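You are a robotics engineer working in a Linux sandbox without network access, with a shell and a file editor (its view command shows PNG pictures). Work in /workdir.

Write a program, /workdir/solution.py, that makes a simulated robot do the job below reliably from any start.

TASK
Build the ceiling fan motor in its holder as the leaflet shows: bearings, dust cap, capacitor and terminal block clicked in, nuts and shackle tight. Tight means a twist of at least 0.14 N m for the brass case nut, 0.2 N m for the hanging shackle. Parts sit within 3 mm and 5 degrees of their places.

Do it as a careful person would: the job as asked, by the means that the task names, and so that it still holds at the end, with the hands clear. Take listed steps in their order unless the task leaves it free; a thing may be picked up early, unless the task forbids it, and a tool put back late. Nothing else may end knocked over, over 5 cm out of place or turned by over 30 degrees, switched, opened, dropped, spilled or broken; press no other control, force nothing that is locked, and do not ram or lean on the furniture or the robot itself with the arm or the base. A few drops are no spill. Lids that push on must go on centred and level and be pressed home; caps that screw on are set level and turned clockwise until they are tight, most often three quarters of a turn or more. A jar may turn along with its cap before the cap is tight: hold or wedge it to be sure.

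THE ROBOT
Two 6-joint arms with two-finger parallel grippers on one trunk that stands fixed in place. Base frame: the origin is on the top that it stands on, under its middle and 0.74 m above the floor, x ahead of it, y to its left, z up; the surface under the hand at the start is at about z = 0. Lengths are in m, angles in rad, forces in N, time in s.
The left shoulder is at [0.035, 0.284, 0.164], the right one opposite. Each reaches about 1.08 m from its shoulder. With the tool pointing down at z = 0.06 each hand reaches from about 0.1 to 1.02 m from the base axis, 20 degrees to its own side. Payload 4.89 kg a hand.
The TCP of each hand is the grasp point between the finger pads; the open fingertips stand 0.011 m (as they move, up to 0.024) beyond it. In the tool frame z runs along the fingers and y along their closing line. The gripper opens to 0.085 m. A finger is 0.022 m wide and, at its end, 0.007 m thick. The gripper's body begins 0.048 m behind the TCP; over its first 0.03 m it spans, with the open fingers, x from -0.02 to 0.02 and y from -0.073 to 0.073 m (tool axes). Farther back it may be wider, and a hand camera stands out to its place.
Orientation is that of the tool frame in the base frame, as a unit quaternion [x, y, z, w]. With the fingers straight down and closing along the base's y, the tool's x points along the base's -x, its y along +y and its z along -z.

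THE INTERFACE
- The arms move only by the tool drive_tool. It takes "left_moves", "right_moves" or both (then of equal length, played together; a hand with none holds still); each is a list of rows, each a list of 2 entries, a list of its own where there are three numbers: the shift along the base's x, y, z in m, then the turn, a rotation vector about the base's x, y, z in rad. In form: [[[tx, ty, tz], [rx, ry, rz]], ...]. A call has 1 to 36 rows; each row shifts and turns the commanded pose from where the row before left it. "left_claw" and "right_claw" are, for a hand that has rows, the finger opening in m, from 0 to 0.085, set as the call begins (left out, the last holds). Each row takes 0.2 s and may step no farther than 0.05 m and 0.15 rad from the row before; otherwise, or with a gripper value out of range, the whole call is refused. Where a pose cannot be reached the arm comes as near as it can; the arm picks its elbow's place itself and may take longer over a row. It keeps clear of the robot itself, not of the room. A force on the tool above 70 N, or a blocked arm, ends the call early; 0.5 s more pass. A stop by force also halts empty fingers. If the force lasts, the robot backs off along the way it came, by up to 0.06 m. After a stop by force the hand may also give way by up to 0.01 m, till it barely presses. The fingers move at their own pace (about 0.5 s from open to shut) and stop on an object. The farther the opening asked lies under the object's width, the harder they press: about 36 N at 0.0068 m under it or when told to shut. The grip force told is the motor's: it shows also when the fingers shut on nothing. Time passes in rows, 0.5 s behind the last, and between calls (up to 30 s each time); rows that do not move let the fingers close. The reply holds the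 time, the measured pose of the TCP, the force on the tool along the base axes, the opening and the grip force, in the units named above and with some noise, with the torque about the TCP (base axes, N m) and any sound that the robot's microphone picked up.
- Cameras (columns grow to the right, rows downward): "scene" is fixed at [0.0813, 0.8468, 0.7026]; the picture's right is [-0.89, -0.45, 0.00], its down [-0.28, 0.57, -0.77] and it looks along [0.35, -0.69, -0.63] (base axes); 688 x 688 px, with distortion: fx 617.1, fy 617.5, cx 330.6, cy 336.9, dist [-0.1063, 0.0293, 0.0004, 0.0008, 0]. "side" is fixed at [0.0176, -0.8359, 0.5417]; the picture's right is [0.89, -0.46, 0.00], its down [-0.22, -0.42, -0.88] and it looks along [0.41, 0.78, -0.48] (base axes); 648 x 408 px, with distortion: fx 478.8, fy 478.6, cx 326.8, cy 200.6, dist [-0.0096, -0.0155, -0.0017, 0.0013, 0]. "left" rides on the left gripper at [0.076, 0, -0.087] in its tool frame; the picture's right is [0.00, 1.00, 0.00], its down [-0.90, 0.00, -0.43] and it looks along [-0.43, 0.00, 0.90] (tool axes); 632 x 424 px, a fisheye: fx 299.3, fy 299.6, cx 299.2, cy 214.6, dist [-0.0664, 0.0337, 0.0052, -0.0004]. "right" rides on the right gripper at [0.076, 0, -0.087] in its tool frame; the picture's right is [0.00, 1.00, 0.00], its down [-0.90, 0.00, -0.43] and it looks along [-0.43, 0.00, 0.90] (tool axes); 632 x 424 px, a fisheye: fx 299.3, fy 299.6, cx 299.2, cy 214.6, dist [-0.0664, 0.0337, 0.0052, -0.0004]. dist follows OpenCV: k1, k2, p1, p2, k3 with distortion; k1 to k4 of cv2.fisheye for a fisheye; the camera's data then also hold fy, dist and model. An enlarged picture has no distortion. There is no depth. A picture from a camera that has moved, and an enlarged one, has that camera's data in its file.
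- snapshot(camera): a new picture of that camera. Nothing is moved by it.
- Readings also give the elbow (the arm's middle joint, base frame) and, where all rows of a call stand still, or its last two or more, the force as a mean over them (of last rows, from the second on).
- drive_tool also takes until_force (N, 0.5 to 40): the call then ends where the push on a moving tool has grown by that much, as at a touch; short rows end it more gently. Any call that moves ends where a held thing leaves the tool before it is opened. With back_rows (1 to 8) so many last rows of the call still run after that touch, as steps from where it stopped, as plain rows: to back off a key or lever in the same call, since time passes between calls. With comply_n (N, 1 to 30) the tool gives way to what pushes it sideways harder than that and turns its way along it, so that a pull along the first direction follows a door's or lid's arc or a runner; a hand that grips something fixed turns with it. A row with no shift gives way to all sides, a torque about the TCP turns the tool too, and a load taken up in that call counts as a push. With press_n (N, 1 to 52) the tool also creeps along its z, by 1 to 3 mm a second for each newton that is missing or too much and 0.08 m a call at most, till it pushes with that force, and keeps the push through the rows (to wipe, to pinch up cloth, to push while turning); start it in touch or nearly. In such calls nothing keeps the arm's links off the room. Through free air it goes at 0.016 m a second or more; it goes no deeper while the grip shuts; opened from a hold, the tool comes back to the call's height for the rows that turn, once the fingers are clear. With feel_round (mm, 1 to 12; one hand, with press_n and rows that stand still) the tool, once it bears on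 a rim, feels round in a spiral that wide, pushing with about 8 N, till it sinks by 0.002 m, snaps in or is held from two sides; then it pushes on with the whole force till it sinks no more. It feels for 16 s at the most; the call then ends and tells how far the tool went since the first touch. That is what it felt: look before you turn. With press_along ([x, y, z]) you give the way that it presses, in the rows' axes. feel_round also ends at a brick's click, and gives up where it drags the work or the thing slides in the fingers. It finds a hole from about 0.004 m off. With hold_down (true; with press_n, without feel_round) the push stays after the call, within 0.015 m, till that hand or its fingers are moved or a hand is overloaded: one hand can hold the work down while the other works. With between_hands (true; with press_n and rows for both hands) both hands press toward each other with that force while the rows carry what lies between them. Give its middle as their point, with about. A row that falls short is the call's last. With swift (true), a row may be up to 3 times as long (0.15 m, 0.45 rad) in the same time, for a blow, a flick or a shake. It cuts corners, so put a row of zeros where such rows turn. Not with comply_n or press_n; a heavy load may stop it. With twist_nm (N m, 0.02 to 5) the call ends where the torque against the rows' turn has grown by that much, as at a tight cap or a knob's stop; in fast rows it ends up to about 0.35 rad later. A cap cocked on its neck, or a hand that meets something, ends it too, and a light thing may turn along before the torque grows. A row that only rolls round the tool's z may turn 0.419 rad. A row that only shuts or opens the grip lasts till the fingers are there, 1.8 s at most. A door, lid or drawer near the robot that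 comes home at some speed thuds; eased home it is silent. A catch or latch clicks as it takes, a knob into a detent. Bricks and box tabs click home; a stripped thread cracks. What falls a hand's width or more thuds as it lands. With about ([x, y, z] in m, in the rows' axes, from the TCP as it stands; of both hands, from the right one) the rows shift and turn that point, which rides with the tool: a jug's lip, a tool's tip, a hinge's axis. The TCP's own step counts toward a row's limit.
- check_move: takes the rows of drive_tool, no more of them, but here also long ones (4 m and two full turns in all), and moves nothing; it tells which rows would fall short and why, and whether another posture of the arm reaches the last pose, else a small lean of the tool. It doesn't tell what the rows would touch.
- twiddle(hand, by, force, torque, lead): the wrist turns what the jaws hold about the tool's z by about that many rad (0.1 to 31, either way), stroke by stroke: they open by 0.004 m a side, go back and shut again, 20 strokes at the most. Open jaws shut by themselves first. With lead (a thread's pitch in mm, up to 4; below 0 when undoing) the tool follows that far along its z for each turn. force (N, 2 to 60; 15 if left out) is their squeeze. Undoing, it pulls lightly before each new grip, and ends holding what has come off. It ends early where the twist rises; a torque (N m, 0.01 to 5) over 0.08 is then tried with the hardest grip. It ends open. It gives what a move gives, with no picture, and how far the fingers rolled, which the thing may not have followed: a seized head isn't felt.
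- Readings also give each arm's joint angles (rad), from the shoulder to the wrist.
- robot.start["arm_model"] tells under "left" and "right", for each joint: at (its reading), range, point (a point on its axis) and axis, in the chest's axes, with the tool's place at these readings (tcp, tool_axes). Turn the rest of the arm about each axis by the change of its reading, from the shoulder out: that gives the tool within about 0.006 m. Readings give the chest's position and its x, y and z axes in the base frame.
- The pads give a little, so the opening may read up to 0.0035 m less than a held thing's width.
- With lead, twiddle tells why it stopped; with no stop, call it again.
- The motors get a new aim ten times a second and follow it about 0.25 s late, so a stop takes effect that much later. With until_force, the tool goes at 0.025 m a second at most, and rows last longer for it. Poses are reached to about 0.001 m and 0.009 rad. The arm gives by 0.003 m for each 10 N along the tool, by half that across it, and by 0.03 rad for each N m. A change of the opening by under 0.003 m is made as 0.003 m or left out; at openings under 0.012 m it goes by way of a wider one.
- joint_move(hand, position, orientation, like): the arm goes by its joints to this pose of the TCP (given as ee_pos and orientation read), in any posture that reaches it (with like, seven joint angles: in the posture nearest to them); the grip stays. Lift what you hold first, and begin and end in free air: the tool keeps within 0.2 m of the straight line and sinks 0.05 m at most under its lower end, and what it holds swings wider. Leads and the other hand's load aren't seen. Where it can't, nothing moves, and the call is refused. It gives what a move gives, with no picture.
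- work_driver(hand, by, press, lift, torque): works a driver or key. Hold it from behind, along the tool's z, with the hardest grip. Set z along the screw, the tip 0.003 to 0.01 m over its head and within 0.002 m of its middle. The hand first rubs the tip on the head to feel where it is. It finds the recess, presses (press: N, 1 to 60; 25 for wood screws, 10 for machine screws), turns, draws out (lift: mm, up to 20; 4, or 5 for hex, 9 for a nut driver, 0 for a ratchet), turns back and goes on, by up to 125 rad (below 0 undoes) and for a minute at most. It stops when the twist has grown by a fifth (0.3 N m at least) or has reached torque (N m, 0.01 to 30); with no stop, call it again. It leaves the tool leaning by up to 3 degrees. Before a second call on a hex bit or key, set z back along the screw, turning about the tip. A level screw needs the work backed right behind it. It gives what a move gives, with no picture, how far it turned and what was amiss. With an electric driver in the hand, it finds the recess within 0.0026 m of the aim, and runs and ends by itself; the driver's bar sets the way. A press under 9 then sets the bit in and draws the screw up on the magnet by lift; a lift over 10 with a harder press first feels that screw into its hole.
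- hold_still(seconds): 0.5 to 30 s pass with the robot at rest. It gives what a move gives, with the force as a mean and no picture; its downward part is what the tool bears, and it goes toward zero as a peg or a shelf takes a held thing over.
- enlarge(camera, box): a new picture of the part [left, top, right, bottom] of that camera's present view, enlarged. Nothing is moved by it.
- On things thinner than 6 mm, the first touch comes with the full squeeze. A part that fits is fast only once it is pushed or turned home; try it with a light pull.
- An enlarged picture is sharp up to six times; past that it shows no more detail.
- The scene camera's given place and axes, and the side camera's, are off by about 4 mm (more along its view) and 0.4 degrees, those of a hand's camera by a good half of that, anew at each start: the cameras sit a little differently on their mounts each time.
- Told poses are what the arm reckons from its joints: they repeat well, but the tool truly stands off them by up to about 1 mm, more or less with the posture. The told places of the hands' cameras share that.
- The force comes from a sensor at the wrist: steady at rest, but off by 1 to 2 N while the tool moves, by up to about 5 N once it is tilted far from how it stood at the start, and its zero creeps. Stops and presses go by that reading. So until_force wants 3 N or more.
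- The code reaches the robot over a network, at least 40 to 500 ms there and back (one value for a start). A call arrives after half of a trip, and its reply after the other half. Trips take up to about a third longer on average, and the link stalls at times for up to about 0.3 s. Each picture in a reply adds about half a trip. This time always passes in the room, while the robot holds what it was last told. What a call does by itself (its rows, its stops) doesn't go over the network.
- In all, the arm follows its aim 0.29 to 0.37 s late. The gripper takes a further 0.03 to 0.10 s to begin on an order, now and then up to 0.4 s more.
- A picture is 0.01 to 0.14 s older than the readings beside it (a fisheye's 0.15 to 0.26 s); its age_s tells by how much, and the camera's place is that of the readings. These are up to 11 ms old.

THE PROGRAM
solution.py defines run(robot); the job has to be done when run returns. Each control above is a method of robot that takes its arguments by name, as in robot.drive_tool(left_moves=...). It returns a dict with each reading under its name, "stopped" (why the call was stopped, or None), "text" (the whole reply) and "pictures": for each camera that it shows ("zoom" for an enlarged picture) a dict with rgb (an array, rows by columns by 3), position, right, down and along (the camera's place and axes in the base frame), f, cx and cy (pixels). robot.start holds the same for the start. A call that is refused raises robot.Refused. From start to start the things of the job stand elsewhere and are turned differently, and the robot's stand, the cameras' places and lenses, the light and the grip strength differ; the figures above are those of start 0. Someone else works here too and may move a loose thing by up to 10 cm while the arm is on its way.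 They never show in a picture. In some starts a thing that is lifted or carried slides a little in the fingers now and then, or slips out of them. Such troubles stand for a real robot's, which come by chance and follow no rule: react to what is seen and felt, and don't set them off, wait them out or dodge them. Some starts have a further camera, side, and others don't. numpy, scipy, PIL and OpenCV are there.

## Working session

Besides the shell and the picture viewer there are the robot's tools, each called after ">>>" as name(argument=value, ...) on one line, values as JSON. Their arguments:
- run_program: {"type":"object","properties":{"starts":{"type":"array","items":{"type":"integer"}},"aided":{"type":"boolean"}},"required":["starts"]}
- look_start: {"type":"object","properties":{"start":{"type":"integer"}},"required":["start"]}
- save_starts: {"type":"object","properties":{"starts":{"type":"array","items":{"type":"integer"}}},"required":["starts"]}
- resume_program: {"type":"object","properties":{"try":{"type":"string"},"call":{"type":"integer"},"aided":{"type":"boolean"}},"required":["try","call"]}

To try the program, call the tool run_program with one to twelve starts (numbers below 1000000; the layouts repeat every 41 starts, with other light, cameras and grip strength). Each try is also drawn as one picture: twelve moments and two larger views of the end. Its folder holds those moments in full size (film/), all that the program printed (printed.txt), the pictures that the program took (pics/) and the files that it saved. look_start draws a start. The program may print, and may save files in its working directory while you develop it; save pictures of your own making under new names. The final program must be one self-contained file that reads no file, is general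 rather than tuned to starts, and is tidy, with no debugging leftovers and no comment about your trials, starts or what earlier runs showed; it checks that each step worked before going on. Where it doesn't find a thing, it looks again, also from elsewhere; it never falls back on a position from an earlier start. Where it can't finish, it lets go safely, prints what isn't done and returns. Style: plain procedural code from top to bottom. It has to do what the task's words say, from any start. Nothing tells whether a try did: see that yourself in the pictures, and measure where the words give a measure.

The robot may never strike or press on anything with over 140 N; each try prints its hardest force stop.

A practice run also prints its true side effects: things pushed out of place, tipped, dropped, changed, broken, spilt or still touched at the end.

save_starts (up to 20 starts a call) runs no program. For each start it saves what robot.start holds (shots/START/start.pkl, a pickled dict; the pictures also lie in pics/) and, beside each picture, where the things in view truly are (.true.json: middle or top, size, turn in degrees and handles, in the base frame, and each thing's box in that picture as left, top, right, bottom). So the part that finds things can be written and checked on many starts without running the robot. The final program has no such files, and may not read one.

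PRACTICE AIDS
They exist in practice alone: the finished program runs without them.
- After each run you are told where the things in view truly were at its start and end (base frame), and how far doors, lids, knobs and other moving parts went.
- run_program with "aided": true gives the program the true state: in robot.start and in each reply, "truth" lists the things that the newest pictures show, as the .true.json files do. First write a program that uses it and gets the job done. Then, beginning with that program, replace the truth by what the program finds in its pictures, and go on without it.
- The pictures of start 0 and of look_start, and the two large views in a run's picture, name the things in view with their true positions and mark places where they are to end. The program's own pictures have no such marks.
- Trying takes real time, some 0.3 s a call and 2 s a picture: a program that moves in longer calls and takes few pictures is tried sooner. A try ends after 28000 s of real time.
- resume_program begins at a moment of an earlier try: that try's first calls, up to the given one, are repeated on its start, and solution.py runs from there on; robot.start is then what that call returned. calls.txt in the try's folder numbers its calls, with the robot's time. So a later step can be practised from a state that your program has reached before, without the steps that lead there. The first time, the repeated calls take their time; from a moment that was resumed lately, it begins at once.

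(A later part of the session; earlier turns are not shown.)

```bash
cd /workdir && cat src/30_sight.py src/35_find.py
```

```text
# ---------------------------------------------------------------- pictures and matching shapes to them

def project(pic, points):
    v = (points - pic['eye']) @ pic['axes'].T
    return v[..., :2] / v[..., 2:] * pic['f'] + pic['centre']


def ray_at(pic, uv):
    return unit(np.r_[(np.asarray(uv) - pic['centre']) / pic['f'], 1] @ pic['axes'])


def on_level(pic, uv, z):
    ray = ray_at(pic, uv)
    return pic['eye'] + ray * (z - pic['eye'][2]) / ray[2]


def in_view(pic, points, border=4):
    uv = project(pic, points)
    ahead = (points - pic['eye']) @ pic['axes'][2] > 0.02
    return ahead & (uv.min(-1) > border) & (uv.max(-1) < len(pic['rgb']) - 1 - border)


def hidden(eye, points, faces):
    """Which points lie behind one of the faces, seen from the eye."""
    corners = (faces - eye).astype(np.float32)
    normals = np.cross(corners[:, 2] - corners[:, 0], corners[:, 3] - corners[:, 1])
    front = (normals * corners[:, 0]).sum(1) < 0
    corners, normals = corners[front], normals[front]
    rays = ((points - eye) * (1 - 0.0006 / norm(points - eye))[:, None]).astype(np.float32)
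    hit = rays @ normals.T < (normals * corners[:, 0]).sum(1)
    for i in range(4):
        hit &= rays @ np.cross(corners[:, i], corners[:, i - 1] - corners[:, i]).T >= 0
    return hit.any(1)


def seen(form, T, pic, points):
    """Which of a shape's points (in its own frame) the picture shows."""
    world = moved(T, points)
    good = in_view(pic, world)
    good[good] = ~hidden(moved(inverse(T), pic['eye']), points[good], form['faces'])
    for screen in pic['screens']:
        good[good] = ~hidden(pic['eye'], world[good], screen)
    return good


def thinned(rows, most):
    return rows if len(rows) <= most else rows[(np.arange(most) * 0.618034 % 1 * len(rows)).astype(int)]


def outline(form, T, pic, most=900):
    """The shape's edges in the picture: their points, pixels, normals in the picture and lengths."""
    e = form['edges']
    to_eye = moved(inverse(T), pic['eye']) - e[:, :3]
    one, two = (e[:, 6:9] * to_eye).sum(1) > 0, (e[:, 9:12] * to_eye).sum(1) > 0
    e = thinned(e[(one != two) | (one & (e[:, 12] > 0))], most)
    e = e[seen(form, T, pic, e[:, :3])]
    points = moved(T, e[:, :3])
    uv = project(pic, points)
    along = project(pic, points + e[:, 3:6] @ T[:3, :3].T * MM) - uv
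    return points, uv, unit(along)[:, ::-1] * [1, -1], norm(along) * e[:, 13]


def painted(form, T, pic, most=300):
    """The shape's painted skin in the picture: pixels, paints and areas."""
    s = form['skin']
    facing = (s[:, 3:6] * unit(moved(inverse(T), pic['eye']) - s[:, :3])).sum(1)
    s = thinned(np.c_[s, facing][(facing > 0.1) & (s[:, 7] > 0)], most)
    s = s[seen(form, T, pic, s[:, :3])]
    return project(pic, moved(T, s[:, :3])), s[:, 7].astype(int), s[:, 6] * s[:, 8]


def tones(rgb):
    r, g, b = np.moveaxis(rgb.astype(np.float32) + 4, -1, 0)
    return np.stack([np.log(r + g + b), np.log(r / g), np.log(g / b)], -1)


def paint_map(tone, paint):
    """How well each pixel's tone matches a paint, from 0 to 1."""
    out = np.ones(tone.shape[:-1], np.float32)
    for i, ((low, high), soft) in enumerate(zip(PAINTS[paint], (0.3, 0.08, 0.1))):
        out *= np.clip(np.minimum(tone[..., i] - low, high - tone[..., i]) / soft + 0.5, 0, 1)
    return out


def layer(pic, shrink, name):
    """A map made from the picture at 1/shrink of its size: a paint's share, or the edges' doubled direction."""
    if (shrink, name) not in pic['layers']:
        small = cv2.resize(pic['rgb'].astype(np.float32), None, fx=1 / shrink, fy=1 / shrink, interpolation=cv2.INTER_AREA)
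        if name == 'edges':
            soft = cv2.GaussianBlur(np.sqrt(small + 4), (0, 0), 0.7)
            gx, gy = cv2.Sobel(soft, -1, 1, 0) / 8, cv2.Sobel(soft, -1, 0, 1) / 8
            xx, xy, yy = (gx * gx).sum(2), (gx * gy).sum(2), (gy * gy).sum(2)
            out = np.dstack([xx - yy, 2 * xy]) / (xx + yy + 0.06 + 0.12 * np.sqrt(xx + yy))[..., None]
        else:
            out = paint_map(tones(cv2.GaussianBlur(small, (0, 0), 0.7)) - W['bench'][pic['hand']], name)[..., None]
        pic['layers'][shrink, name] = np.pad(out, ((64, 64), (64, 64), (0, 0)))
    return pic['layers'][shrink, name]


def slide_sum(image, uv, weights, shrink, reach):
    """The weighted sum of a layer at the pixels, for every shift of them up to reach."""
    u, v = np.round((uv + 0.5) / shrink - 0.5).astype(int).T + 64 - reach
    windows = np.lib.stride_tricks.sliding_window_view(image, (2 * reach + 1,) * 2, (0, 1))
    return np.tensordot(weights.astype(np.float32), windows[v, u], 2)


def match_map(form, T, pic, shrink, reach):
    """How well the shape matches the picture, by edges and by paint, for every shift of it up to reach."""
    _, uv, n, length = outline(form, T, pic, 500)
    if len(uv) < 20:
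        return np.zeros((2 * reach + 1,) * 2)
    doubled = np.c_[n[:, 0] ** 2 - n[:, 1] ** 2, 2 * n[:, 0] * n[:, 1]] * (length / length.sum())[:, None]
    score = slide_sum(layer(pic, shrink, 'edges'), uv, doubled, shrink, reach)
    uv, paint, area = painted(form, T, pic)
    if len(uv) < 5:
        return score
    for i in set(paint):
        weights = area[paint == i, None] / area.sum()
        score += 0.7 * slide_sum(layer(pic, shrink, list(PAINTS)[i]), uv[paint == i], weights, shrink, reach)
    return score / 1.7


def shrink_for(pic, T, cell):
    return max(1, int(round(cell * pic['f'] / norm(T[:3, 3] - pic['eye']))))


def spill(form, T, pic, shrink):
    """How much of the shape's main paint the picture shows just outside its outline."""
    points, uv, n, length = outline(form, T, pic, 150)
    side = np.c_[n, np.zeros(len(n))] @ pic['axes'] * 2.2 * MM
    beside = np.vstack([points + side, points - side])
    behind = moved(inverse(T), beside + unit(beside - pic['eye']) * 2 * form['size'])
    free = in_view(pic, beside) & ~hidden(moved(inverse(T), pic['eye']), behind, form['faces'])
    if free.sum() < 5 or form['paint'] in ('any', 'wood'):
        return 0.
    weights = np.tile(length, 2)[free, None]
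    return slide_sum(layer(pic, shrink, form['paint']), project(pic, beside[free]), weights / weights.sum(), shrink, 0)[0, 0]


def match(form, T, pics, cell=0.4 * MM, alone=True):
    """How well the shape matches the pictures, up to 1. alone: nothing of its own colour should be round it."""
    scores = [match_map(form, T, pic, shrink_for(pic, T, cell), 0)[0, 0]
              - (0.4 * spill(form, T, pic, shrink_for(pic, T, cell)) if alone else 0) for pic in pics]
    return float(np.mean(scores))


def evidence(form, T, pics):
    """The match, beyond what chance gives, weighted by how much of the shape's outline it rests on."""
    return (match(form, T, pics) - 0.2) * sum(outline(form, T, pic, 9000)[3].sum() for pic in pics)


def search(form, poses, pics, reach, cell=0.6 * MM, rises=(0,)):
    """Each pose slid sideways, and by one of the rises, to where it matches best: (score, pose), the best first."""
    middle = np.mean([moved(T, form['middle']) for T in poses], 0)
    across = np.arange(-int(reach / cell), int(reach / cell) + 1) * cell
    shifts = np.stack(np.meshgrid(across, across, rises), -1).reshape(-1, 3)
    maps = []
    for pic in pics:
        shrink = shrink_for(pic, frame(middle), cell)
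        uv = np.clip(np.round((project(pic, middle + shifts) - project(pic, middle)) / shrink), -62, 62).astype(int)
        maps.append((pic, shrink, np.abs(uv).max(), uv + np.abs(uv).max()))
    found = []
    for T in poses:
        score = np.mean([match_map(form, T, pic, shrink, cells)[uv[:, 1], uv[:, 0]] for pic, shrink, cells, uv in maps], 0)
        found.append((float(score.max()), shifted(T, shifts[score.argmax()])))
    return sorted(found, key=lambda item: -item[0])


def edge_offsets(form, T, pic, reach):
    """For the shape's edge points: which way and how far (m) the picture's nearest edge lies, and a weight."""
    points, uv, n, length = outline(form, T, pic)
    if len(points) < 20:
        return np.zeros((0, 3)), np.zeros((0, 3)), np.zeros(0), np.zeros(0)
    scale = pic['f'] / np.median((points - pic['eye']) @ pic['axes'][2])
    sigma = max(reach * scale, 1.)
    step = max(0.5, sigma / 5)
    blur = round(max(0.7, step), 1)
    if blur not in pic['layers']:
        pic['layers'][blur] = cv2.GaussianBlur(np.sqrt(pic['rgb'].astype(np.float32) + 4), (0, 0), blur)
    d = np.arange(-14, 15) * step
    profile = 0
    for side in (-2, 0, 2):
        at = (uv[:, None] + d[:, None] * n[:, None] + side * n[:, None, ::-1] * [1, -1]).astype(np.float32)
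        profile = profile + cv2.remap(pic['layers'][blur], at, None, cv2.INTER_LINEAR, borderMode=cv2.BORDER_REPLICATE)
    slope = norm(profile[:, 2:] - profile[:, :-2]) / (6 * step) * max(blur, 1)
    before, here, after, d = slope[:, :-2], slope[:, 1:-1], slope[:, 2:], d[2:-2]
    merit = (here >= before) * (here > after) * here ** 2 / (here ** 2 + 0.06) * np.exp(-0.5 * (d / sigma) ** 2)
    i, j = np.arange(len(points)), merit.argmax(1)
    offset = d[j] + step * 0.5 * (after - before)[i, j] / np.maximum((2 * here - before - after)[i, j], 1e-6)
    v = (points - pic['eye']) @ pic['axes'].T
    way = np.c_[n, -(n * v[:, :2]).sum(1) / v[:, 2]] @ pic['axes']
    return points, way, np.clip(offset, d[0], d[-1]) * v[:, 2] / pic['f'], merit[i, j] * length / length.sum()


def robust_step(J, offset, weight, reach, prior, drift):
    """The least squares step that moves edges by their offsets, held back by a prior, with outliers faded out."""
    step = np.zeros(J.shape[1])
    for _ in range(4):
        w = weight / (1 + ((offset - J @ step) / (0.5 * reach)) ** 2) * 40 / (0.15 * MM) ** 2
        step = np.linalg.solve(J.T @ (J * w[:, None]) + prior, J.T @ (w * offset) - prior @ drift)
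    return step


def fit(form, T, pics, slack, axes=np.eye(3), reaches=(1.2, 0.8, 0.5, 0.35, 0.25)):
    """The pose near T that puts the shape's edges on those of the pictures.

    slack: how far it may be from T, in mm along and degrees about the three axes."""
    both = np.kron(np.eye(2), axes)
    prior = both @ np.diag((np.array(slack) * np.repeat([MM, np.pi / 180], 3)) ** -2.) @ both.T
    drift = np.zeros(6)
    for reach in reaches:
        middle = moved(T, form['middle'])
        points, way, offset, weight = map(np.concatenate, zip(*[edge_offsets(form, T, p, reach * MM) for p in pics]))
        step = robust_step(np.c_[way, np.cross(points - middle, way)], offset, weight, reach * MM, prior, drift)
        T = shifted(turned(T, step[3:], middle), step[:3])
        drift += step
    return T


# ---------------------------------------------------------------- finding the things on the bench

UPRIGHT, ON_SIDE, ON_FLANK, ON_HEAD = (0, 0, 0), (0, np.pi / 2, 0), (np.pi / 2, 0, 0), (np.pi, 0, 0)

# Of each kind: the paint that gives it away, that paint's spread and height in mm, and the ways it can lie.
# A way comes with the turn in degrees after which it looks the same, and a handicap if it shows little detail.
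KINDS = {'case': ('iron', 45, 35, [(UPRIGHT, 0, 0)]),
         'cover': ('copper', 45, 15, [(UPRIGHT, 0, 0)]),
         'canopy': ('copper', 20, 45, [(UPRIGHT, 0, 0)]),
         'stator': ('coil', 25, 33, [(UPRIGHT, 0, 0)]),
         'rotor ring': ('yellow', 50, 20, [(UPRIGHT, 0, 0)]),
         'carrier plate': ('navy', 20, 5, [(UPRIGHT, 360, 0)]),
         'tray': (None, 40, 20, [(UPRIGHT, 360, 0)]),
         'stand': (None, 45, 18, [(UPRIGHT, 0, 0.4)]),
         'blue bearing': ('blue', 12, 11, [(UPRIGHT, 0, 0)]),
         'red bearing': ('red', 11, 10, [(UPRIGHT, 0, 0)]),
         'dust cap': ('steel', 15, 12, [(UPRIGHT, 0, 0), (ON_HEAD, 0, 0.1)]),
         'washer': ('steel', 5, 12, [(UPRIGHT, 0, 0)]),
         'capacitor': ('white', 10, 18, [(ON_SIDE, 360, 0), (UPRIGHT, 0, 0), (ON_HEAD, 0, 0.15)]),
         'shackle': ('grey', 12, 18, [(ON_SIDE, 360, 0), (UPRIGHT, 180, 0), (ON_FLANK, 360, 0.05)]),
         'terminal block': ('white', 8, 14, [(UPRIGHT, 180, 0), (ON_SIDE, 360, 0.2), (ON_FLANK, 360, 0.25),
                                             (ON_HEAD, 180, 0.25)]),
         'sleeve': ('black', 7, 15, [(UPRIGHT, 0, 0), (ON_SIDE, 180, 0)]),
         'nut': ('brass', 7, 14, [(ON_SIDE, 360, 0), (UPRIGHT, 0, 0.08), (ON_HEAD, 0, 0.05)]),
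         'spacer': ('brass', 7, 12, [(UPRIGHT, 0, 0), (ON_SIDE, 180, 0)])}

ON_STAND = 0.0043
FLAT_TOPPED = ('tray', 'holder', 'stand', 'dust cap', 'red bearing', 'blue bearing')

# The work place as it stands round the holder: the bench from its edge to the tape, the leaflet and the wall.
BENCH_SIDES = (-0.53, 0.44)
LEAFLET_FOOT, LEAFLET_TOP, LEAFLET_HALF = 0.165, (0.329, 0.265), 0.215
WALL = 0.36


def form_of(thing):
    return W['shapes'][thing['kind']]


def middle_of(thing):
    return moved(thing['T'], form_of(thing)['middle'])


def cloud_of(thing):
    return moved(thing['T'], form_of(thing)['cloud'])


def resting(kind, R, spot):
    """The pose in which a part with these axes has its middle over the spot and its lowest point at its height."""
    form = W['shapes'][kind]
    middle = R @ form['middle']
    return frame(np.asarray(spot) - [middle[0], middle[1], (form['cloud'] @ R[2]).min() * (R[2, 2] < 0.99)], R)


def rest_axes(way, period, step=15):
    return [rot([0, 0, np.radians(yaw)]) @ rot(way) for yaw in range(0, period or 1, step)]


def supports(spot, things):
    """The heights at which something at about this spot could rest: on the bench or on one of the things."""
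    tops = np.vstack([cloud_of(thing) for thing in things if thing['kind'] in FLAT_TOPPED] + [np.ones((1, 3))])
    tops = tops[norm(tops[:, :2] - spot[:2]) < 0.02]
    heights = set()
    for offset in ((0, 0), (0.009, 0), (-0.009, 0), (0, 0.009), (0, -0.009)):
        heights.add(round(tops[norm(tops[:, :2] - spot[:2] - offset) < 0.004, 2].max(initial=0.), 3))
    return sorted(heights)


def furniture():
    """Corner points of the robot's feet and trunk and, once the holder is known, of the leaflet."""
    ring = np.array([level(a) for a in np.arange(12) * np.pi / 6])
    solids = [np.vstack([ring * r + (x, y, 0), ring * r + (x, y, 0.2)])
              for x, y, r in ((0.06, -0.42, 0.078), (0.06, 0.42, 0.078), (0.01, 0, 0.06))]
    if 'case' in W:
        solids.append(W['case']['T'][:3, 3] + [(x, y, z) for x, z in ((LEAFLET_FOOT, 0), LEAFLET_TOP, (WALL, 0))
                                               for y in (-LEAFLET_HALF, LEAFLET_HALF)])
    return solids


def cover_up(mask, pic, points, shrink):
    """Clears from the mask what the points' hull hides."""
    ahead = (points - pic['eye']) @ pic['axes'][2] > 0.02
    if ahead.sum() > 2:
        cv2.fillConvexPoly(mask, cv2.convexHull((project(pic, points[ahead]) / shrink).astype(np.int32)), 0)


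def open_view(pic, things, small):
    """At a quarter of the picture's size: where it shows something other than furniture, the hand or a large thing."""
    mask = np.ones((len(pic['rgb']) // 4,) * 2, np.uint8)
    if small:
        wide = int(0.035 * pic['f'] / pic['eye'][2] / 4) * 2 + 1
        foreign = (layer(pic, 4, 'wood')[64:-64, 64:-64, 0] < 0.5).astype(np.uint8)
        mask -= cv2.morphologyEx(foreign, cv2.MORPH_OPEN, cv2.getStructuringElement(cv2.MORPH_ELLIPSE, (wide, wide)))
    for solid in furniture() + [faces.reshape(-1, 3) for faces in pic['screens']]:
        cover_up(mask, pic, solid, 4)
    for thing in things:
        if form_of(thing)['size'] > 0.04 and thing['kind'] not in ('tray', 'holder'):
            solid = np.ones_like(mask)
            for face in (project(pic, moved(thing['T'], form_of(thing)['faces'])) / 4).astype(np.int32):
                cv2.fillConvexPoly(solid, face, 0)
            mask *= cv2.erode(solid, np.ones((3, 3)))
    return mask


def within_reach(kind, spot):
    if kind == 'case':
        return 0.2 < spot[0] < 0.55 and abs(spot[1]) < 0.25
    x, y, _ = spot - W['case']['T'][:3, 3]
    return spot[0] > 0.03 and x < (LEAFLET_FOOT if abs(y) < LEAFLET_HALF - 0.01 else WALL) and BENCH_SIDES[0] < y < BENCH_SIDES[1] + 0.015


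def likely_spots(kind, pics, masks):
    """Places where the kind's paint gathers, the most likely first."""
    paint, spread, height, _ = KINDS[kind]
    peaks = []
    for pic, mask in zip(pics, masks):
        sigma = spread * MM * pic['f'] / pic['eye'][2] / 4
        share = layer(pic, 4, paint)[64:-64, 64:-64, 0] * mask
        cue = cv2.GaussianBlur(share, (0, 0), sigma, borderType=cv2.BORDER_CONSTANT)
        if spread < 10:
            cue -= 1.5 * cv2.GaussianBlur(share, (0, 0), 3 * sigma)
        for v, u in np.argwhere((cue == maximum_filter(cue, int(2 * sigma) + 3)) & (cue > 0.03)):
            peaks.append((cue[v, u], on_level(pic, np.array([u, v]) * 4 + 1.5, height * MM)))
    spots = []
    for _, spot in sorted(peaks, key=lambda peak: -peak[0]):
        if within_reach(kind, spot) and all(norm(spot - other) > max(0.012, spread * MM) for other in spots):
            spots.append(spot)
    return spots


def best_view(pics, masks, spot, radius):
    """The picture that shows the spot and its surroundings most fully and directly."""
    points = spot + radius * np.array([(0, 0, 0), (1, 0, 0), (-1, 0, 0), (0, 1, 0), (0, -1, 0)])
    costs = []
    for pic, mask in zip(pics, masks):
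        u, v = (project(pic, points[in_view(pic, points)]) / 4).astype(int).T
        costs.append(norm((pic['eye'] - spot)[:2]) - 0.03 * mask[v, u].sum() - 0.2 * len(u))
    return pics[int(np.argmin(costs))]


def overlap(a, b):
    """The share of the smaller thing's outline, seen from above, that it shares with the other at the same height."""
    small, large = sorted((a, b), key=lambda thing: form_of(thing)['size'])
    points, cloud = cloud_of(small), cloud_of(large)
    if norm(middle_of(a) - middle_of(b)) > form_of(a)['size'] + form_of(b)['size'] + 0.01:
        return 0.
    if a['kind'] == b['kind'] and norm((middle_of(a) - middle_of(b))[:2]) < 0.015:
        return 1.
    hull = cv2.convexHull((cloud[:, :2] / MM).astype(np.float32))
    inside = np.array([cv2.pointPolygonTest(hull, tuple(p / MM), True) > -2 for p in thinned(points[:, :2], 60)])
    return inside.mean() * (points[:, 2].min() < min(cloud[:, 2].max(), form_of(large)['height']) - 0.004)


def spots_to_try(kind, pics, masks, things):
    if kind == 'stand':
        return [spot for x in np.arange(0.15, 0.7, 0.13) for y in np.arange(-0.55, 0.5, 0.13)
                for spot in [np.array([x, y, 0.018])] if within_reach(kind, spot)]
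    if kind == 'tray':
        return [middle_of(thing) for thing in things if thing['kind'] == 'washer'][:2]
    spots = likely_spots(kind, pics, masks)
    if kind == 'washer':
        spots[:0] = [moved(thing['T'], np.array([RAIL, y, 22]) * MM) for thing in things if thing['kind'] == 'tray'
                     for y in (-WASHER_PITCH, 0, WASHER_PITCH)]
    spots.sort(key=lambda spot: spot[1] > (W['case']['T'][1, 3] + BENCH_SIDES[1] if 'case' in W else 1) - 0.012 or any(
        norm((spot - middle_of(thing))[:2]) < 0.6 * form_of(thing)['size'] < 0.02 for thing in things))
    return spots[:14 if W['shapes'][kind]['size'] < 0.04 else 4]


def guesses(kind, pics, things):
    """Poses that things of this kind may have in pictures taken from above, each with its score."""
    form, (_, spread, height, ways) = W['shapes'][kind], KINDS[kind]
    small = form['size'] < 0.04
    masks = [open_view(pic, things, small) for pic in pics]
    found = []
    for spot in spots_to_try(kind, pics, masks, things):
        pic = best_view(pics, masks, spot, 0.8 * form['size'])
        if not in_view(pic, spot):
            continue
        tries = []
        for z in supports(spot, things)[-(kind == 'washer'):] if small else [0.] + [ON_STAND] * (kind == 'stator'):
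            under = on_level(pic, project(pic, spot), z + height * MM) * [1, 1, 0] + z * UP
            for way, period, handicap in ways:
                poses = [resting(kind, R, under) for R in rest_axes(way, period, 15 if small else 6)]
                best = search(form, poses, [pic], (3 + 1.5 * spread) * MM, max(0.9, spread / 25) * MM)
                tries += [(score - handicap, T, handicap) for score, T in best[:2 if small else 4]]
        for _, T, handicap in sorted(tries, key=lambda item: -item[0])[:5]:
            T = fit(form, T, [pic], (2, 2, 0.3, 0.5, 0.5, 6), reaches=(1.2, 0.8, 0.6) if small else (4, 3, 2, 1.2, 0.8))
            found.append(dict(kind=kind, T=T, score=match(form, T, [pic], 0.6 * MM) - handicap))
    return found


def find(wanted, pics, things):
    """The best matches for the wanted kinds that have room beside each other and the given things."""
    wanted, chosen = list(wanted), []
    for thing in sorted((guess for kind in set(wanted) for guess in guesses(kind, pics, things)), key=lambda t: -t['score']):
        others = [other for other in chosen + things if 'tray' not in (thing['kind'], other['kind'])
                  and other['kind'] != 'holder']
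        if thing['kind'] in wanted and thing['score'] > 0.25 and all(overlap(thing, other) < 0.5 for other in others):
            wanted.remove(thing['kind'])
            chosen.append(thing)
    return chosen
```

```bash
cd /workdir && cat src/40_move.py
```

```text
# ---------------------------------------------------------------- keeping clear of things

NEUTRAL = np.array([0.25, -0.05, 1.62, 1.57, 1.571, 0.25])
PARKS = [np.array([q1, -0.2, 1.7, 1.5, 1.571, 0.]) for q1 in (-0.5, -1.5, 0.)]
TRUNK = np.array([(0, 0, z, 0.052) for z in np.arange(0, 0.2, 0.03)] + [(-0.02, 0, z, 0.04) for z in np.arange(0.2, 0.7, 0.05)])
CORNERS = np.array([(i, j, k) for i in (0, 1) for j in (0, 1) for k in (0, 1)])


def box_corners(boxes):
    return boxes[:, CORNERS, [0, 1, 2]]


def surroundings():
    """Points on the leaflet and over the neighbour's things."""
    slope = [(LEAFLET_FOOT + s * (LEAFLET_TOP[0] - LEAFLET_FOOT), s * LEAFLET_TOP[1]) for s in np.linspace(0, 1, 32)]
    points = [(x, y, z) for x, z in slope for y in np.linspace(-LEAFLET_HALF, LEAFLET_HALF, 44)]
    points += [(x, y, z) for x0, z in slope[::2] for x in np.arange(x0, WALL, 0.02) for y in (-LEAFLET_HALF, LEAFLET_HALF)]
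    points += [(x, BENCH_SIDES[1] + y, z) for x in np.arange(-0.12, WALL, 0.015)
               for y, z in ((0.02, 0.015), (0.035, 0.03), (0.055, 0.04), (0.08, 0.05), (0.11, 0.06), (0.15, 0.06))]
    return np.array(points) + W['case']['T'][:3, 3]


def arm_balls(hand, q):
    T, balls = arm_at(hand, q)
    fist = [(0, 0, -0.13, 0.06), (0.075, 0, -0.1, 0.04), (0, 0.035, -0.06, 0.05), (0, -0.035, -0.06, 0.05), (0, 0, -0.01, 0.06)]
    return np.vstack([balls, np.c_[moved(T, np.array(fist)[:, :3]), np.array(fist)[:, 3]]])


def scene(hand, without=(), park=None):
    """What the hand has to keep clear of, with the other arm where it is or at a parking place."""
    other = OTHER[hand]
    clouds = [cloud_of(thing) for thing in W['things'] if not any(thing is gone for gone in (*without, *W['held'].values()))]
    points = np.vstack(clouds + [W['surroundings']])
    return dict(points=np.ascontiguousarray(points.T, np.float32), tree=cKDTree(points, balanced_tree=False),
                balls=np.vstack([arm_balls(other, joints_of(other) if park is None else PARKS[park]), TRUNK]))


def hand_gap(T, boxes, points, most):
    """The room, up to most, between the hand and the points (3 rows). All but the pads need 2 mm more."""
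    back = inverse(T).astype(np.float32)
    local = back[:3, :3] @ points + back[:3, 3:]
    x, y, z = local
    near = (abs(y) < boxes[:, 1, 1].max() + most) & (z < 0.025 + most) & (z > -0.16 - most)
    near &= (abs(x) < 0.021 + most) | ((z < most - 0.079) & (abs(x - 0.0215) < 0.08 + most))
    gaps = box_gaps(boxes, local[:, near].T).min(1, initial=most + 0.002)
    return min(gaps[:2].min(), gaps[2:].min() - 0.002)


def arm_room(hand, T, boxes, around, q=None):
    """The room that the arm has to spare at this pose against itself, the other arm and the wall; None if it has none."""
    q = joints_for(hand, T) if q is None else q
    if q is None:
        return None
    balls = arm_at(hand, q)[1]
    others = around['balls']
    fist = (box_gaps(boxes, moved(inverse(T), others[:, :3])) - others[:, 3]).min()
    reach = max((balls[:, 0] + balls[:, 3]).max(), moved(T, box_corners(boxes))[..., 0].max())
    room = min(own_gap(T, balls, boxes) - 0.022, min(fist, ball_gap(balls[4:], others)) - 0.025, W['wall'] - reach - 0.01,
               (balls[20:, 2] - balls[20:, 3]).min() - 0.015,
               (around['tree'].query(balls[20:, :3], distance_upper_bound=0.1)[0] - balls[20:, 3]).min() - 0.01)
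    return room if room >= 0 else None


def room_at(T, boxes, around, load=None, most=0.025):
    """The room, up to most, between the things and the hand with its load (points in the tool's frame)."""
    heights = moved(T, box_corners(boxes))[..., 2].min(1)
    room = min(hand_gap(T, boxes, around['points'], most), heights[2:].min() + 0.003, heights[:2].min() + 0.01)
    if load is not None:
        points = moved(T, load)
        room = min(room, around['tree'].query(points, distance_upper_bound=most)[0].min(), points[:, 2].min())
    return room


# ---------------------------------------------------------------- moving

def call(name, **arguments):
    try:
        reply = getattr(W['robot'], name)(**arguments)
    except W['robot'].Refused as refusal:
        raise Trouble(f'{name} was refused: {refusal}')
    if 'left_ee_pos' in reply:
        W['reading'], W['pictured'] = reply, {}
        W['heard'] = W['heard'] or 'snap' in reply['text'] or 'click' in reply['text']
    return reply


def tool(hand):
    """The tool's pose: from its camera's place if a picture has just been taken, which is the steadier, else as read."""
    reading = W['reading']
    read = frame(reading[hand + '_ee_pos'] + np.mean(W['misread'][hand], 0),
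                 Rotation.from_quat(reading[hand + '_orientation']).as_matrix())
    return shifted(W['pictured'].get(hand, read), W['offset'][hand])


def joints_of(hand):
    q = np.array(W['reading'][hand + '_joint angles'])
    return np.delete(q, 2)


def opening(hand):
    return W['reading'][hand + '_width']


def grip_force(hand):
    return W['reading'][hand + '_grasp_force']


def force_on(hand):
    return np.array(W['reading'][hand + '_ft_force'])


def apart(A, B):
    """The distance and the angle between two poses."""
    return norm(B[:3, 3] - A[:3, 3]), norm(rotvec(B[:3, :3] @ A[:3, :3].T))


def straight(A, B, step=0.03):
    turn = rotvec(B[:3, :3] @ A[:3, :3].T)
    count = int(max(norm(B[:3, 3] - A[:3, 3]) / step, norm(turn) / min(0.12, 12 * step))) + 1
    return [shifted(turned(A, s * turn), s * (B[:3, 3] - A[:3, 3])) for s in np.arange(1, count + 1) / count]


def rows_for(poses):
    return [[(B[:3, 3] - A[:3, 3]).tolist(), rotvec(B[:3, :3] @ A[:3, :3].T).tolist()] for A, B in zip(poses, poses[1:])]


def drive(hand, poses, claw=None, wait=0, **options):
    """Drives the tool through the poses and then waits some rows. Tells why it stopped short, if it did."""
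    rows = rows_for([W['aim'][hand]] + list(poses)) + [STILL] * wait
    if claw is not None:
        options[hand + '_claw'] = float(np.clip(claw, 0, 0.085))
    for first in range(0, len(rows), 36):
        stopped = call('drive_tool', **{hand + '_moves': rows[first:first + 36]}, **options)['stopped']
        if stopped:
            break
    if len(poses):
        W['aim'][hand] = poses[-1]
    off, askew = apart(W['aim'][hand], tool(hand))
    if stopped and 'left the tool' in stopped and hand in W['held']:
        W['held'][hand]['slipped'] = True
    if stopped or 'press_n' in options or (off > 0.004 or askew > 0.04):
        W['aim'][hand] = tool(hand)
    return stopped


def glide(hand, T, step=0.02, **options):
    """Drives the tool straight to the pose. Empty fingers that spring back after a press do not stop it."""
    stopped = drive(hand, straight(W['aim'][hand], T, step), **options)
    if stopped and 'left the tool' in stopped and hand not in W['held']:
        stopped = drive(hand, straight(W['aim'][hand], T, step), **options)
    return stopped


def settle(hand, T, step=0.01):
    """Corrects the tool's pose in free air if it is read clearly off."""
    if apart(tool(hand), T)[0] > 0.0008:
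        W['aim'][hand] = tool(hand)
        glide(hand, T, step, wait=1)


def by_joints(hand, stops):
    """Poses through the stops with all joints turning evenly; None if out of reach."""
    poses = []
    for A, B in zip(stops, stops[1:]):
        a, b = joints_for(hand, A), joints_for(hand, B)
        if a is None or b is None:
            return None
        count = int(max(np.abs(b - a).max() / 0.1, *(np.array(apart(A, B)) / (0.03, 0.1)))) + 1
        corners = [A] + [arm_at(hand, a + (b - a) * s)[0] for s in np.arange(1, count) / count] + [B]
        poses += [T for C, D in zip(corners, corners[1:]) for T in straight(C, D, 0.042)]
    return poses


def load_of(hand):
    thing = W['held'].get(hand)
    return thing and moved(thing['grip'], thinned(form_of(thing)['cloud'], 200))


def wander(hand, A, B, free):
    """Poses from A to B, found by growing trees of postures from both ends till they meet; None if they do not."""
    def extend(tree, goal):
        way = tree[np.argmin(norm(np.array([way[-1] for way in tree]) - goal))]
        for q in np.linspace(way[-1], goal, int(np.abs(goal - way[-1]).max() / 0.04) + 2)[1:]:
            if not free(arm_at(hand, q)[0]):
                break
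            way = way + [q]
            tree.append(way)
        return way

    ends, random = [joints_for(hand, T) for T in (A, B)], np.random.default_rng(0)
    trees = [[[q]] for q in ends]
    for turn in range(1000):
        near = random.choice([NEUTRAL, trees[turn % 2][random.integers(len(trees[turn % 2]))][-1]])
        way = extend(trees[turn % 2], near + random.normal(0, random.choice([0.15, 0.5]), 6))
        back = extend(trees[1 - turn % 2], way[-1])
        if np.allclose(way[-1], back[-1]):
            postures = (way + back[-2::-1])[::-1 if turn % 2 else 1]
            return by_joints(hand, [A] + [arm_at(hand, q)[0] for q in postures[1:-1]] + [B])
    return None


def route(hand, A, B, boxes, around, load=None):
    """A clear way from A to B, over the top of things where need be, or None."""
    def clear(poses, least):
        fine = [T for C, D in zip(poses, poses[1:]) for T in straight(C, D, 0.022)]
        return all(arm_room(hand, T, boxes, around) is not None and room_at(T, boxes, around, load) >= least
                   for T in fine[-2::-1])

    def free(T):
        least = min(0.02, *(room + 0.2 * norm((T - end)[:3, 3]) for room, end in zip(ends, (A, B))))
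        return T[2, 2] < -0.3 and arm_room(hand, T, boxes, around) is not None and room_at(T, boxes, around, load) >= least

    def raised(T, z):
        return shifted(T, max(0., z - T[2, 3]) * UP)

    if joints_for(hand, A) is None or joints_for(hand, B) is None:
        return None
    ends = [room_at(T, boxes, around, load) - 0.002 for T in (A, B)]
    roll = joints_of(hand)[5]
    middles = [arm_at(hand, np.r_[q1, NEUTRAL[1:5], turn])[0] for turn in (roll, 0) for q1 in (NEUTRAL[0], -0.3, 0.8)]
    for middle in [None] + middles:
        for height in (0, 0.1, 0.16, 0.22, 0.28, 0.34):
            stops = [raised(A, height)] + [middle] * (middle is not None) + [raised(B, height)]
            across = by_joints(hand, stops)
            if across is None:
                continue
            least = min(0.018, *ends) if apart(A, B)[0] < 0.12 and height == 0 else 0.018
            if clear(stops[:1] + across, least) and clear([A, stops[0]], min(0.01, ends[0])) and clear([B, stops[-1]], min(0.01, ends[1])):
                return straight(A, stops[0]) * int(height > A[2, 3]) + across + straight(stops[-1], B) * int(height > B[2, 3])
    return wander(hand, A, B, free) if arm_room(hand, B, boxes, around) is not None else None


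def travel(hand, T, claw=None, wait=1):
    """Takes the hand, with what it holds, through free air to the pose. It narrows its fingers first if there is room."""
    start, around, widths = W['aim'][hand], scene(hand), [opening(hand)] + [claw] * (claw is not None)
    boxes, pause = hand_boxes(max(widths), min(widths)), []
    if widths[-1] < widths[0] - 0.01 and room_at(start, boxes, around) > 0.004:
        boxes, pause = hand_boxes(claw), [start] * 2
    poses = route(hand, start, T, boxes, around, load_of(hand))
    if poses is None:
        raise Trouble(f'no clear way for the {hand} hand')
    W['parked'][hand] = None
    stopped = drive(hand, pause + poses, claw, wait)
    if stopped or apart(tool(hand), T)[0] > 0.004:
        raise Trouble(f'the {hand} hand stopped on its way: {stopped}')


def first_free(hand, poses):
    """Takes the open hand to the first of the poses that it can get to. Tells whether there was one."""
    boxes, around = hand_boxes(0.085), scene(hand)
    for T in poses:
        if (arm_room(hand, T, boxes, around) or 0) > 0.005 and room_at(T, boxes, around) > 0.02 and route(hand, W['aim'][hand], T, boxes, around):
            travel(hand, T, claw=0.085)
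            return True
    return False


def make_way(hand, park):
    """Parks the other arm, so that this one can work."""
    other = OTHER[hand]
    if W['parked'][other] != park:
        if W['parked'][hand] is None and not W['held'].get(hand):
            travel(hand, arm_at(hand, PARKS[0])[0], wait=0)
            W['parked'][hand] = 0
        travel(other, arm_at(other, PARKS[park])[0], wait=0)
        W['parked'][other] = park


# ---------------------------------------------------------------- the hands' cameras

def camera_frame(picture):
    return frame(picture['position'], Rotation.from_matrix(np.c_[picture['right'], picture['down'], picture['along']]).as_matrix())


def note_camera(hand, picture):
    """Learns from a picture's data where the tool stands, and how far off its readings are."""
    W['pictured'][hand] = camera_frame(picture) @ inverse(frame(CAMERA_AT, CAMERA_AXES))
    W['misread'][hand].append(W['pictured'][hand][:3, 3] - W['reading'][hand + '_ee_pos'])
    aim, T = W['aim'].get(hand, tool(hand)), tool(hand)
    W['aim'][hand] = shifted(turned(aim, 0.4 * rotvec(T[:3, :3] @ aim[:3, :3].T)), 0.4 * (T - aim)[:3, 3])


def place_camera(pic):
    """Sets where the picture was taken from, with the camera's mount as it is known now."""
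    T = shifted(pic['told'] @ W['mount'][pic['hand']], W['offset'][pic['hand']])
    pic.update(eye=T[:3, 3], axes=T[:3, :3].T)


def hand_faces(hand):
    boxes = hand_boxes(opening(hand))[:9]
    faces = [brick(*(box.T.ravel() / MM), 'any')[0] for box in boxes]
    quads = [np.stack([g, np.roll(g, -1, 1), np.roll(g, (-1, -1), (0, 1)), np.roll(g, -1, 0)], 2)[:3] for g in faces]
    return moved(tool(hand), np.reshape(quads, (-1, 4, 3)))


def photo(hand, point, size):
    """An enlarged picture of what lies within size of the point."""
    lens = W['lens'][hand]
    v = moved(inverse(tool(hand) @ frame(CAMERA_AT, CAMERA_AXES) @ W['mount'][hand]), np.asarray(point))
    angle = np.arctan2(norm(v[:2]), v[2])
    uv = unit(v[:2]) * lens['f'] * angle * np.polyval([*lens['dist'][::-1], 1], angle ** 2) + (lens['cx'], lens['cy'])
    half = int(np.clip(lens['f'] * np.arctan2(size, norm(v)), 50, 170))
    u, v = np.clip(uv.round(), half, np.array(lens['rgb'].shape[1::-1]) - half).astype(int).tolist()
    picture = call('enlarge', camera=hand, box=[u - half, v - half, u + half, v + half])['pictures']['zoom']
    note_camera(hand, picture)
    pic = dict(rgb=np.ascontiguousarray(picture['rgb']), told=camera_frame(picture), f=float(picture['f']), hand=hand,
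               centre=np.array([picture['cx'], picture['cy']], float), screens=[hand_faces(hand)], layers={})
    place_camera(pic)
    return pic


def view_pose(R, point, distance, slant):
    """The pose with axes R from which the camera sees the point at that angle from the fingers' direction."""
    return frame(point - R @ (CAMERA_AT + distance * np.array([-np.sin(slant), 0, np.cos(slant)])), R)


def measure_mount(hand, pics):
    """Finds how the camera sits on its mount, from pictures of the case."""
    form, case = W['shapes']['case'], W['case']['T']
    prior = np.diag(np.array([8 * MM, 8 * MM, 0.2 * MM, 0.001, 0.001, 0.02] + [3 * MM] * 3 + [0.006] * 3) ** -2.)
    drift = np.zeros(12)
    for reach in (None, None, 1.5, 1., 0.7, 0.5, 0.35, 0.25, 0.25):
        rows, middle = [], moved(case, form['middle'])
        for pic in pics:
            if reach is None:
                shift = search(form, [case], [pic], 0.015)[0][1][:3, 3] - case[:3, 3]
                way = unit(np.cross(middle - pic['eye'], pic['axes'][:2]))
                points, offset, weight = np.array([middle] * 2), way @ shift, np.full(2, 0.02)
            else:
                points, way, offset, weight = edge_offsets(form, case, pic, reach * MM)
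            rows.append(np.c_[way, np.cross(points - middle, way), -way @ pic['axes'].T,
                              -np.cross(points - pic['eye'], way) @ pic['axes'].T, offset, weight])
        rows = np.vstack(rows)
        step = robust_step(rows[:, :12], rows[:, 12], rows[:, 13], (reach or 8) * MM, prior, drift)
        drift += step
        case = shifted(turned(case, step[3:6], middle), step[:3])
        W['mount'][hand] = W['mount'][hand] @ frame(step[6:9], rot(step[9:]))
        for pic in pics:
            place_camera(pic)
    return case
```

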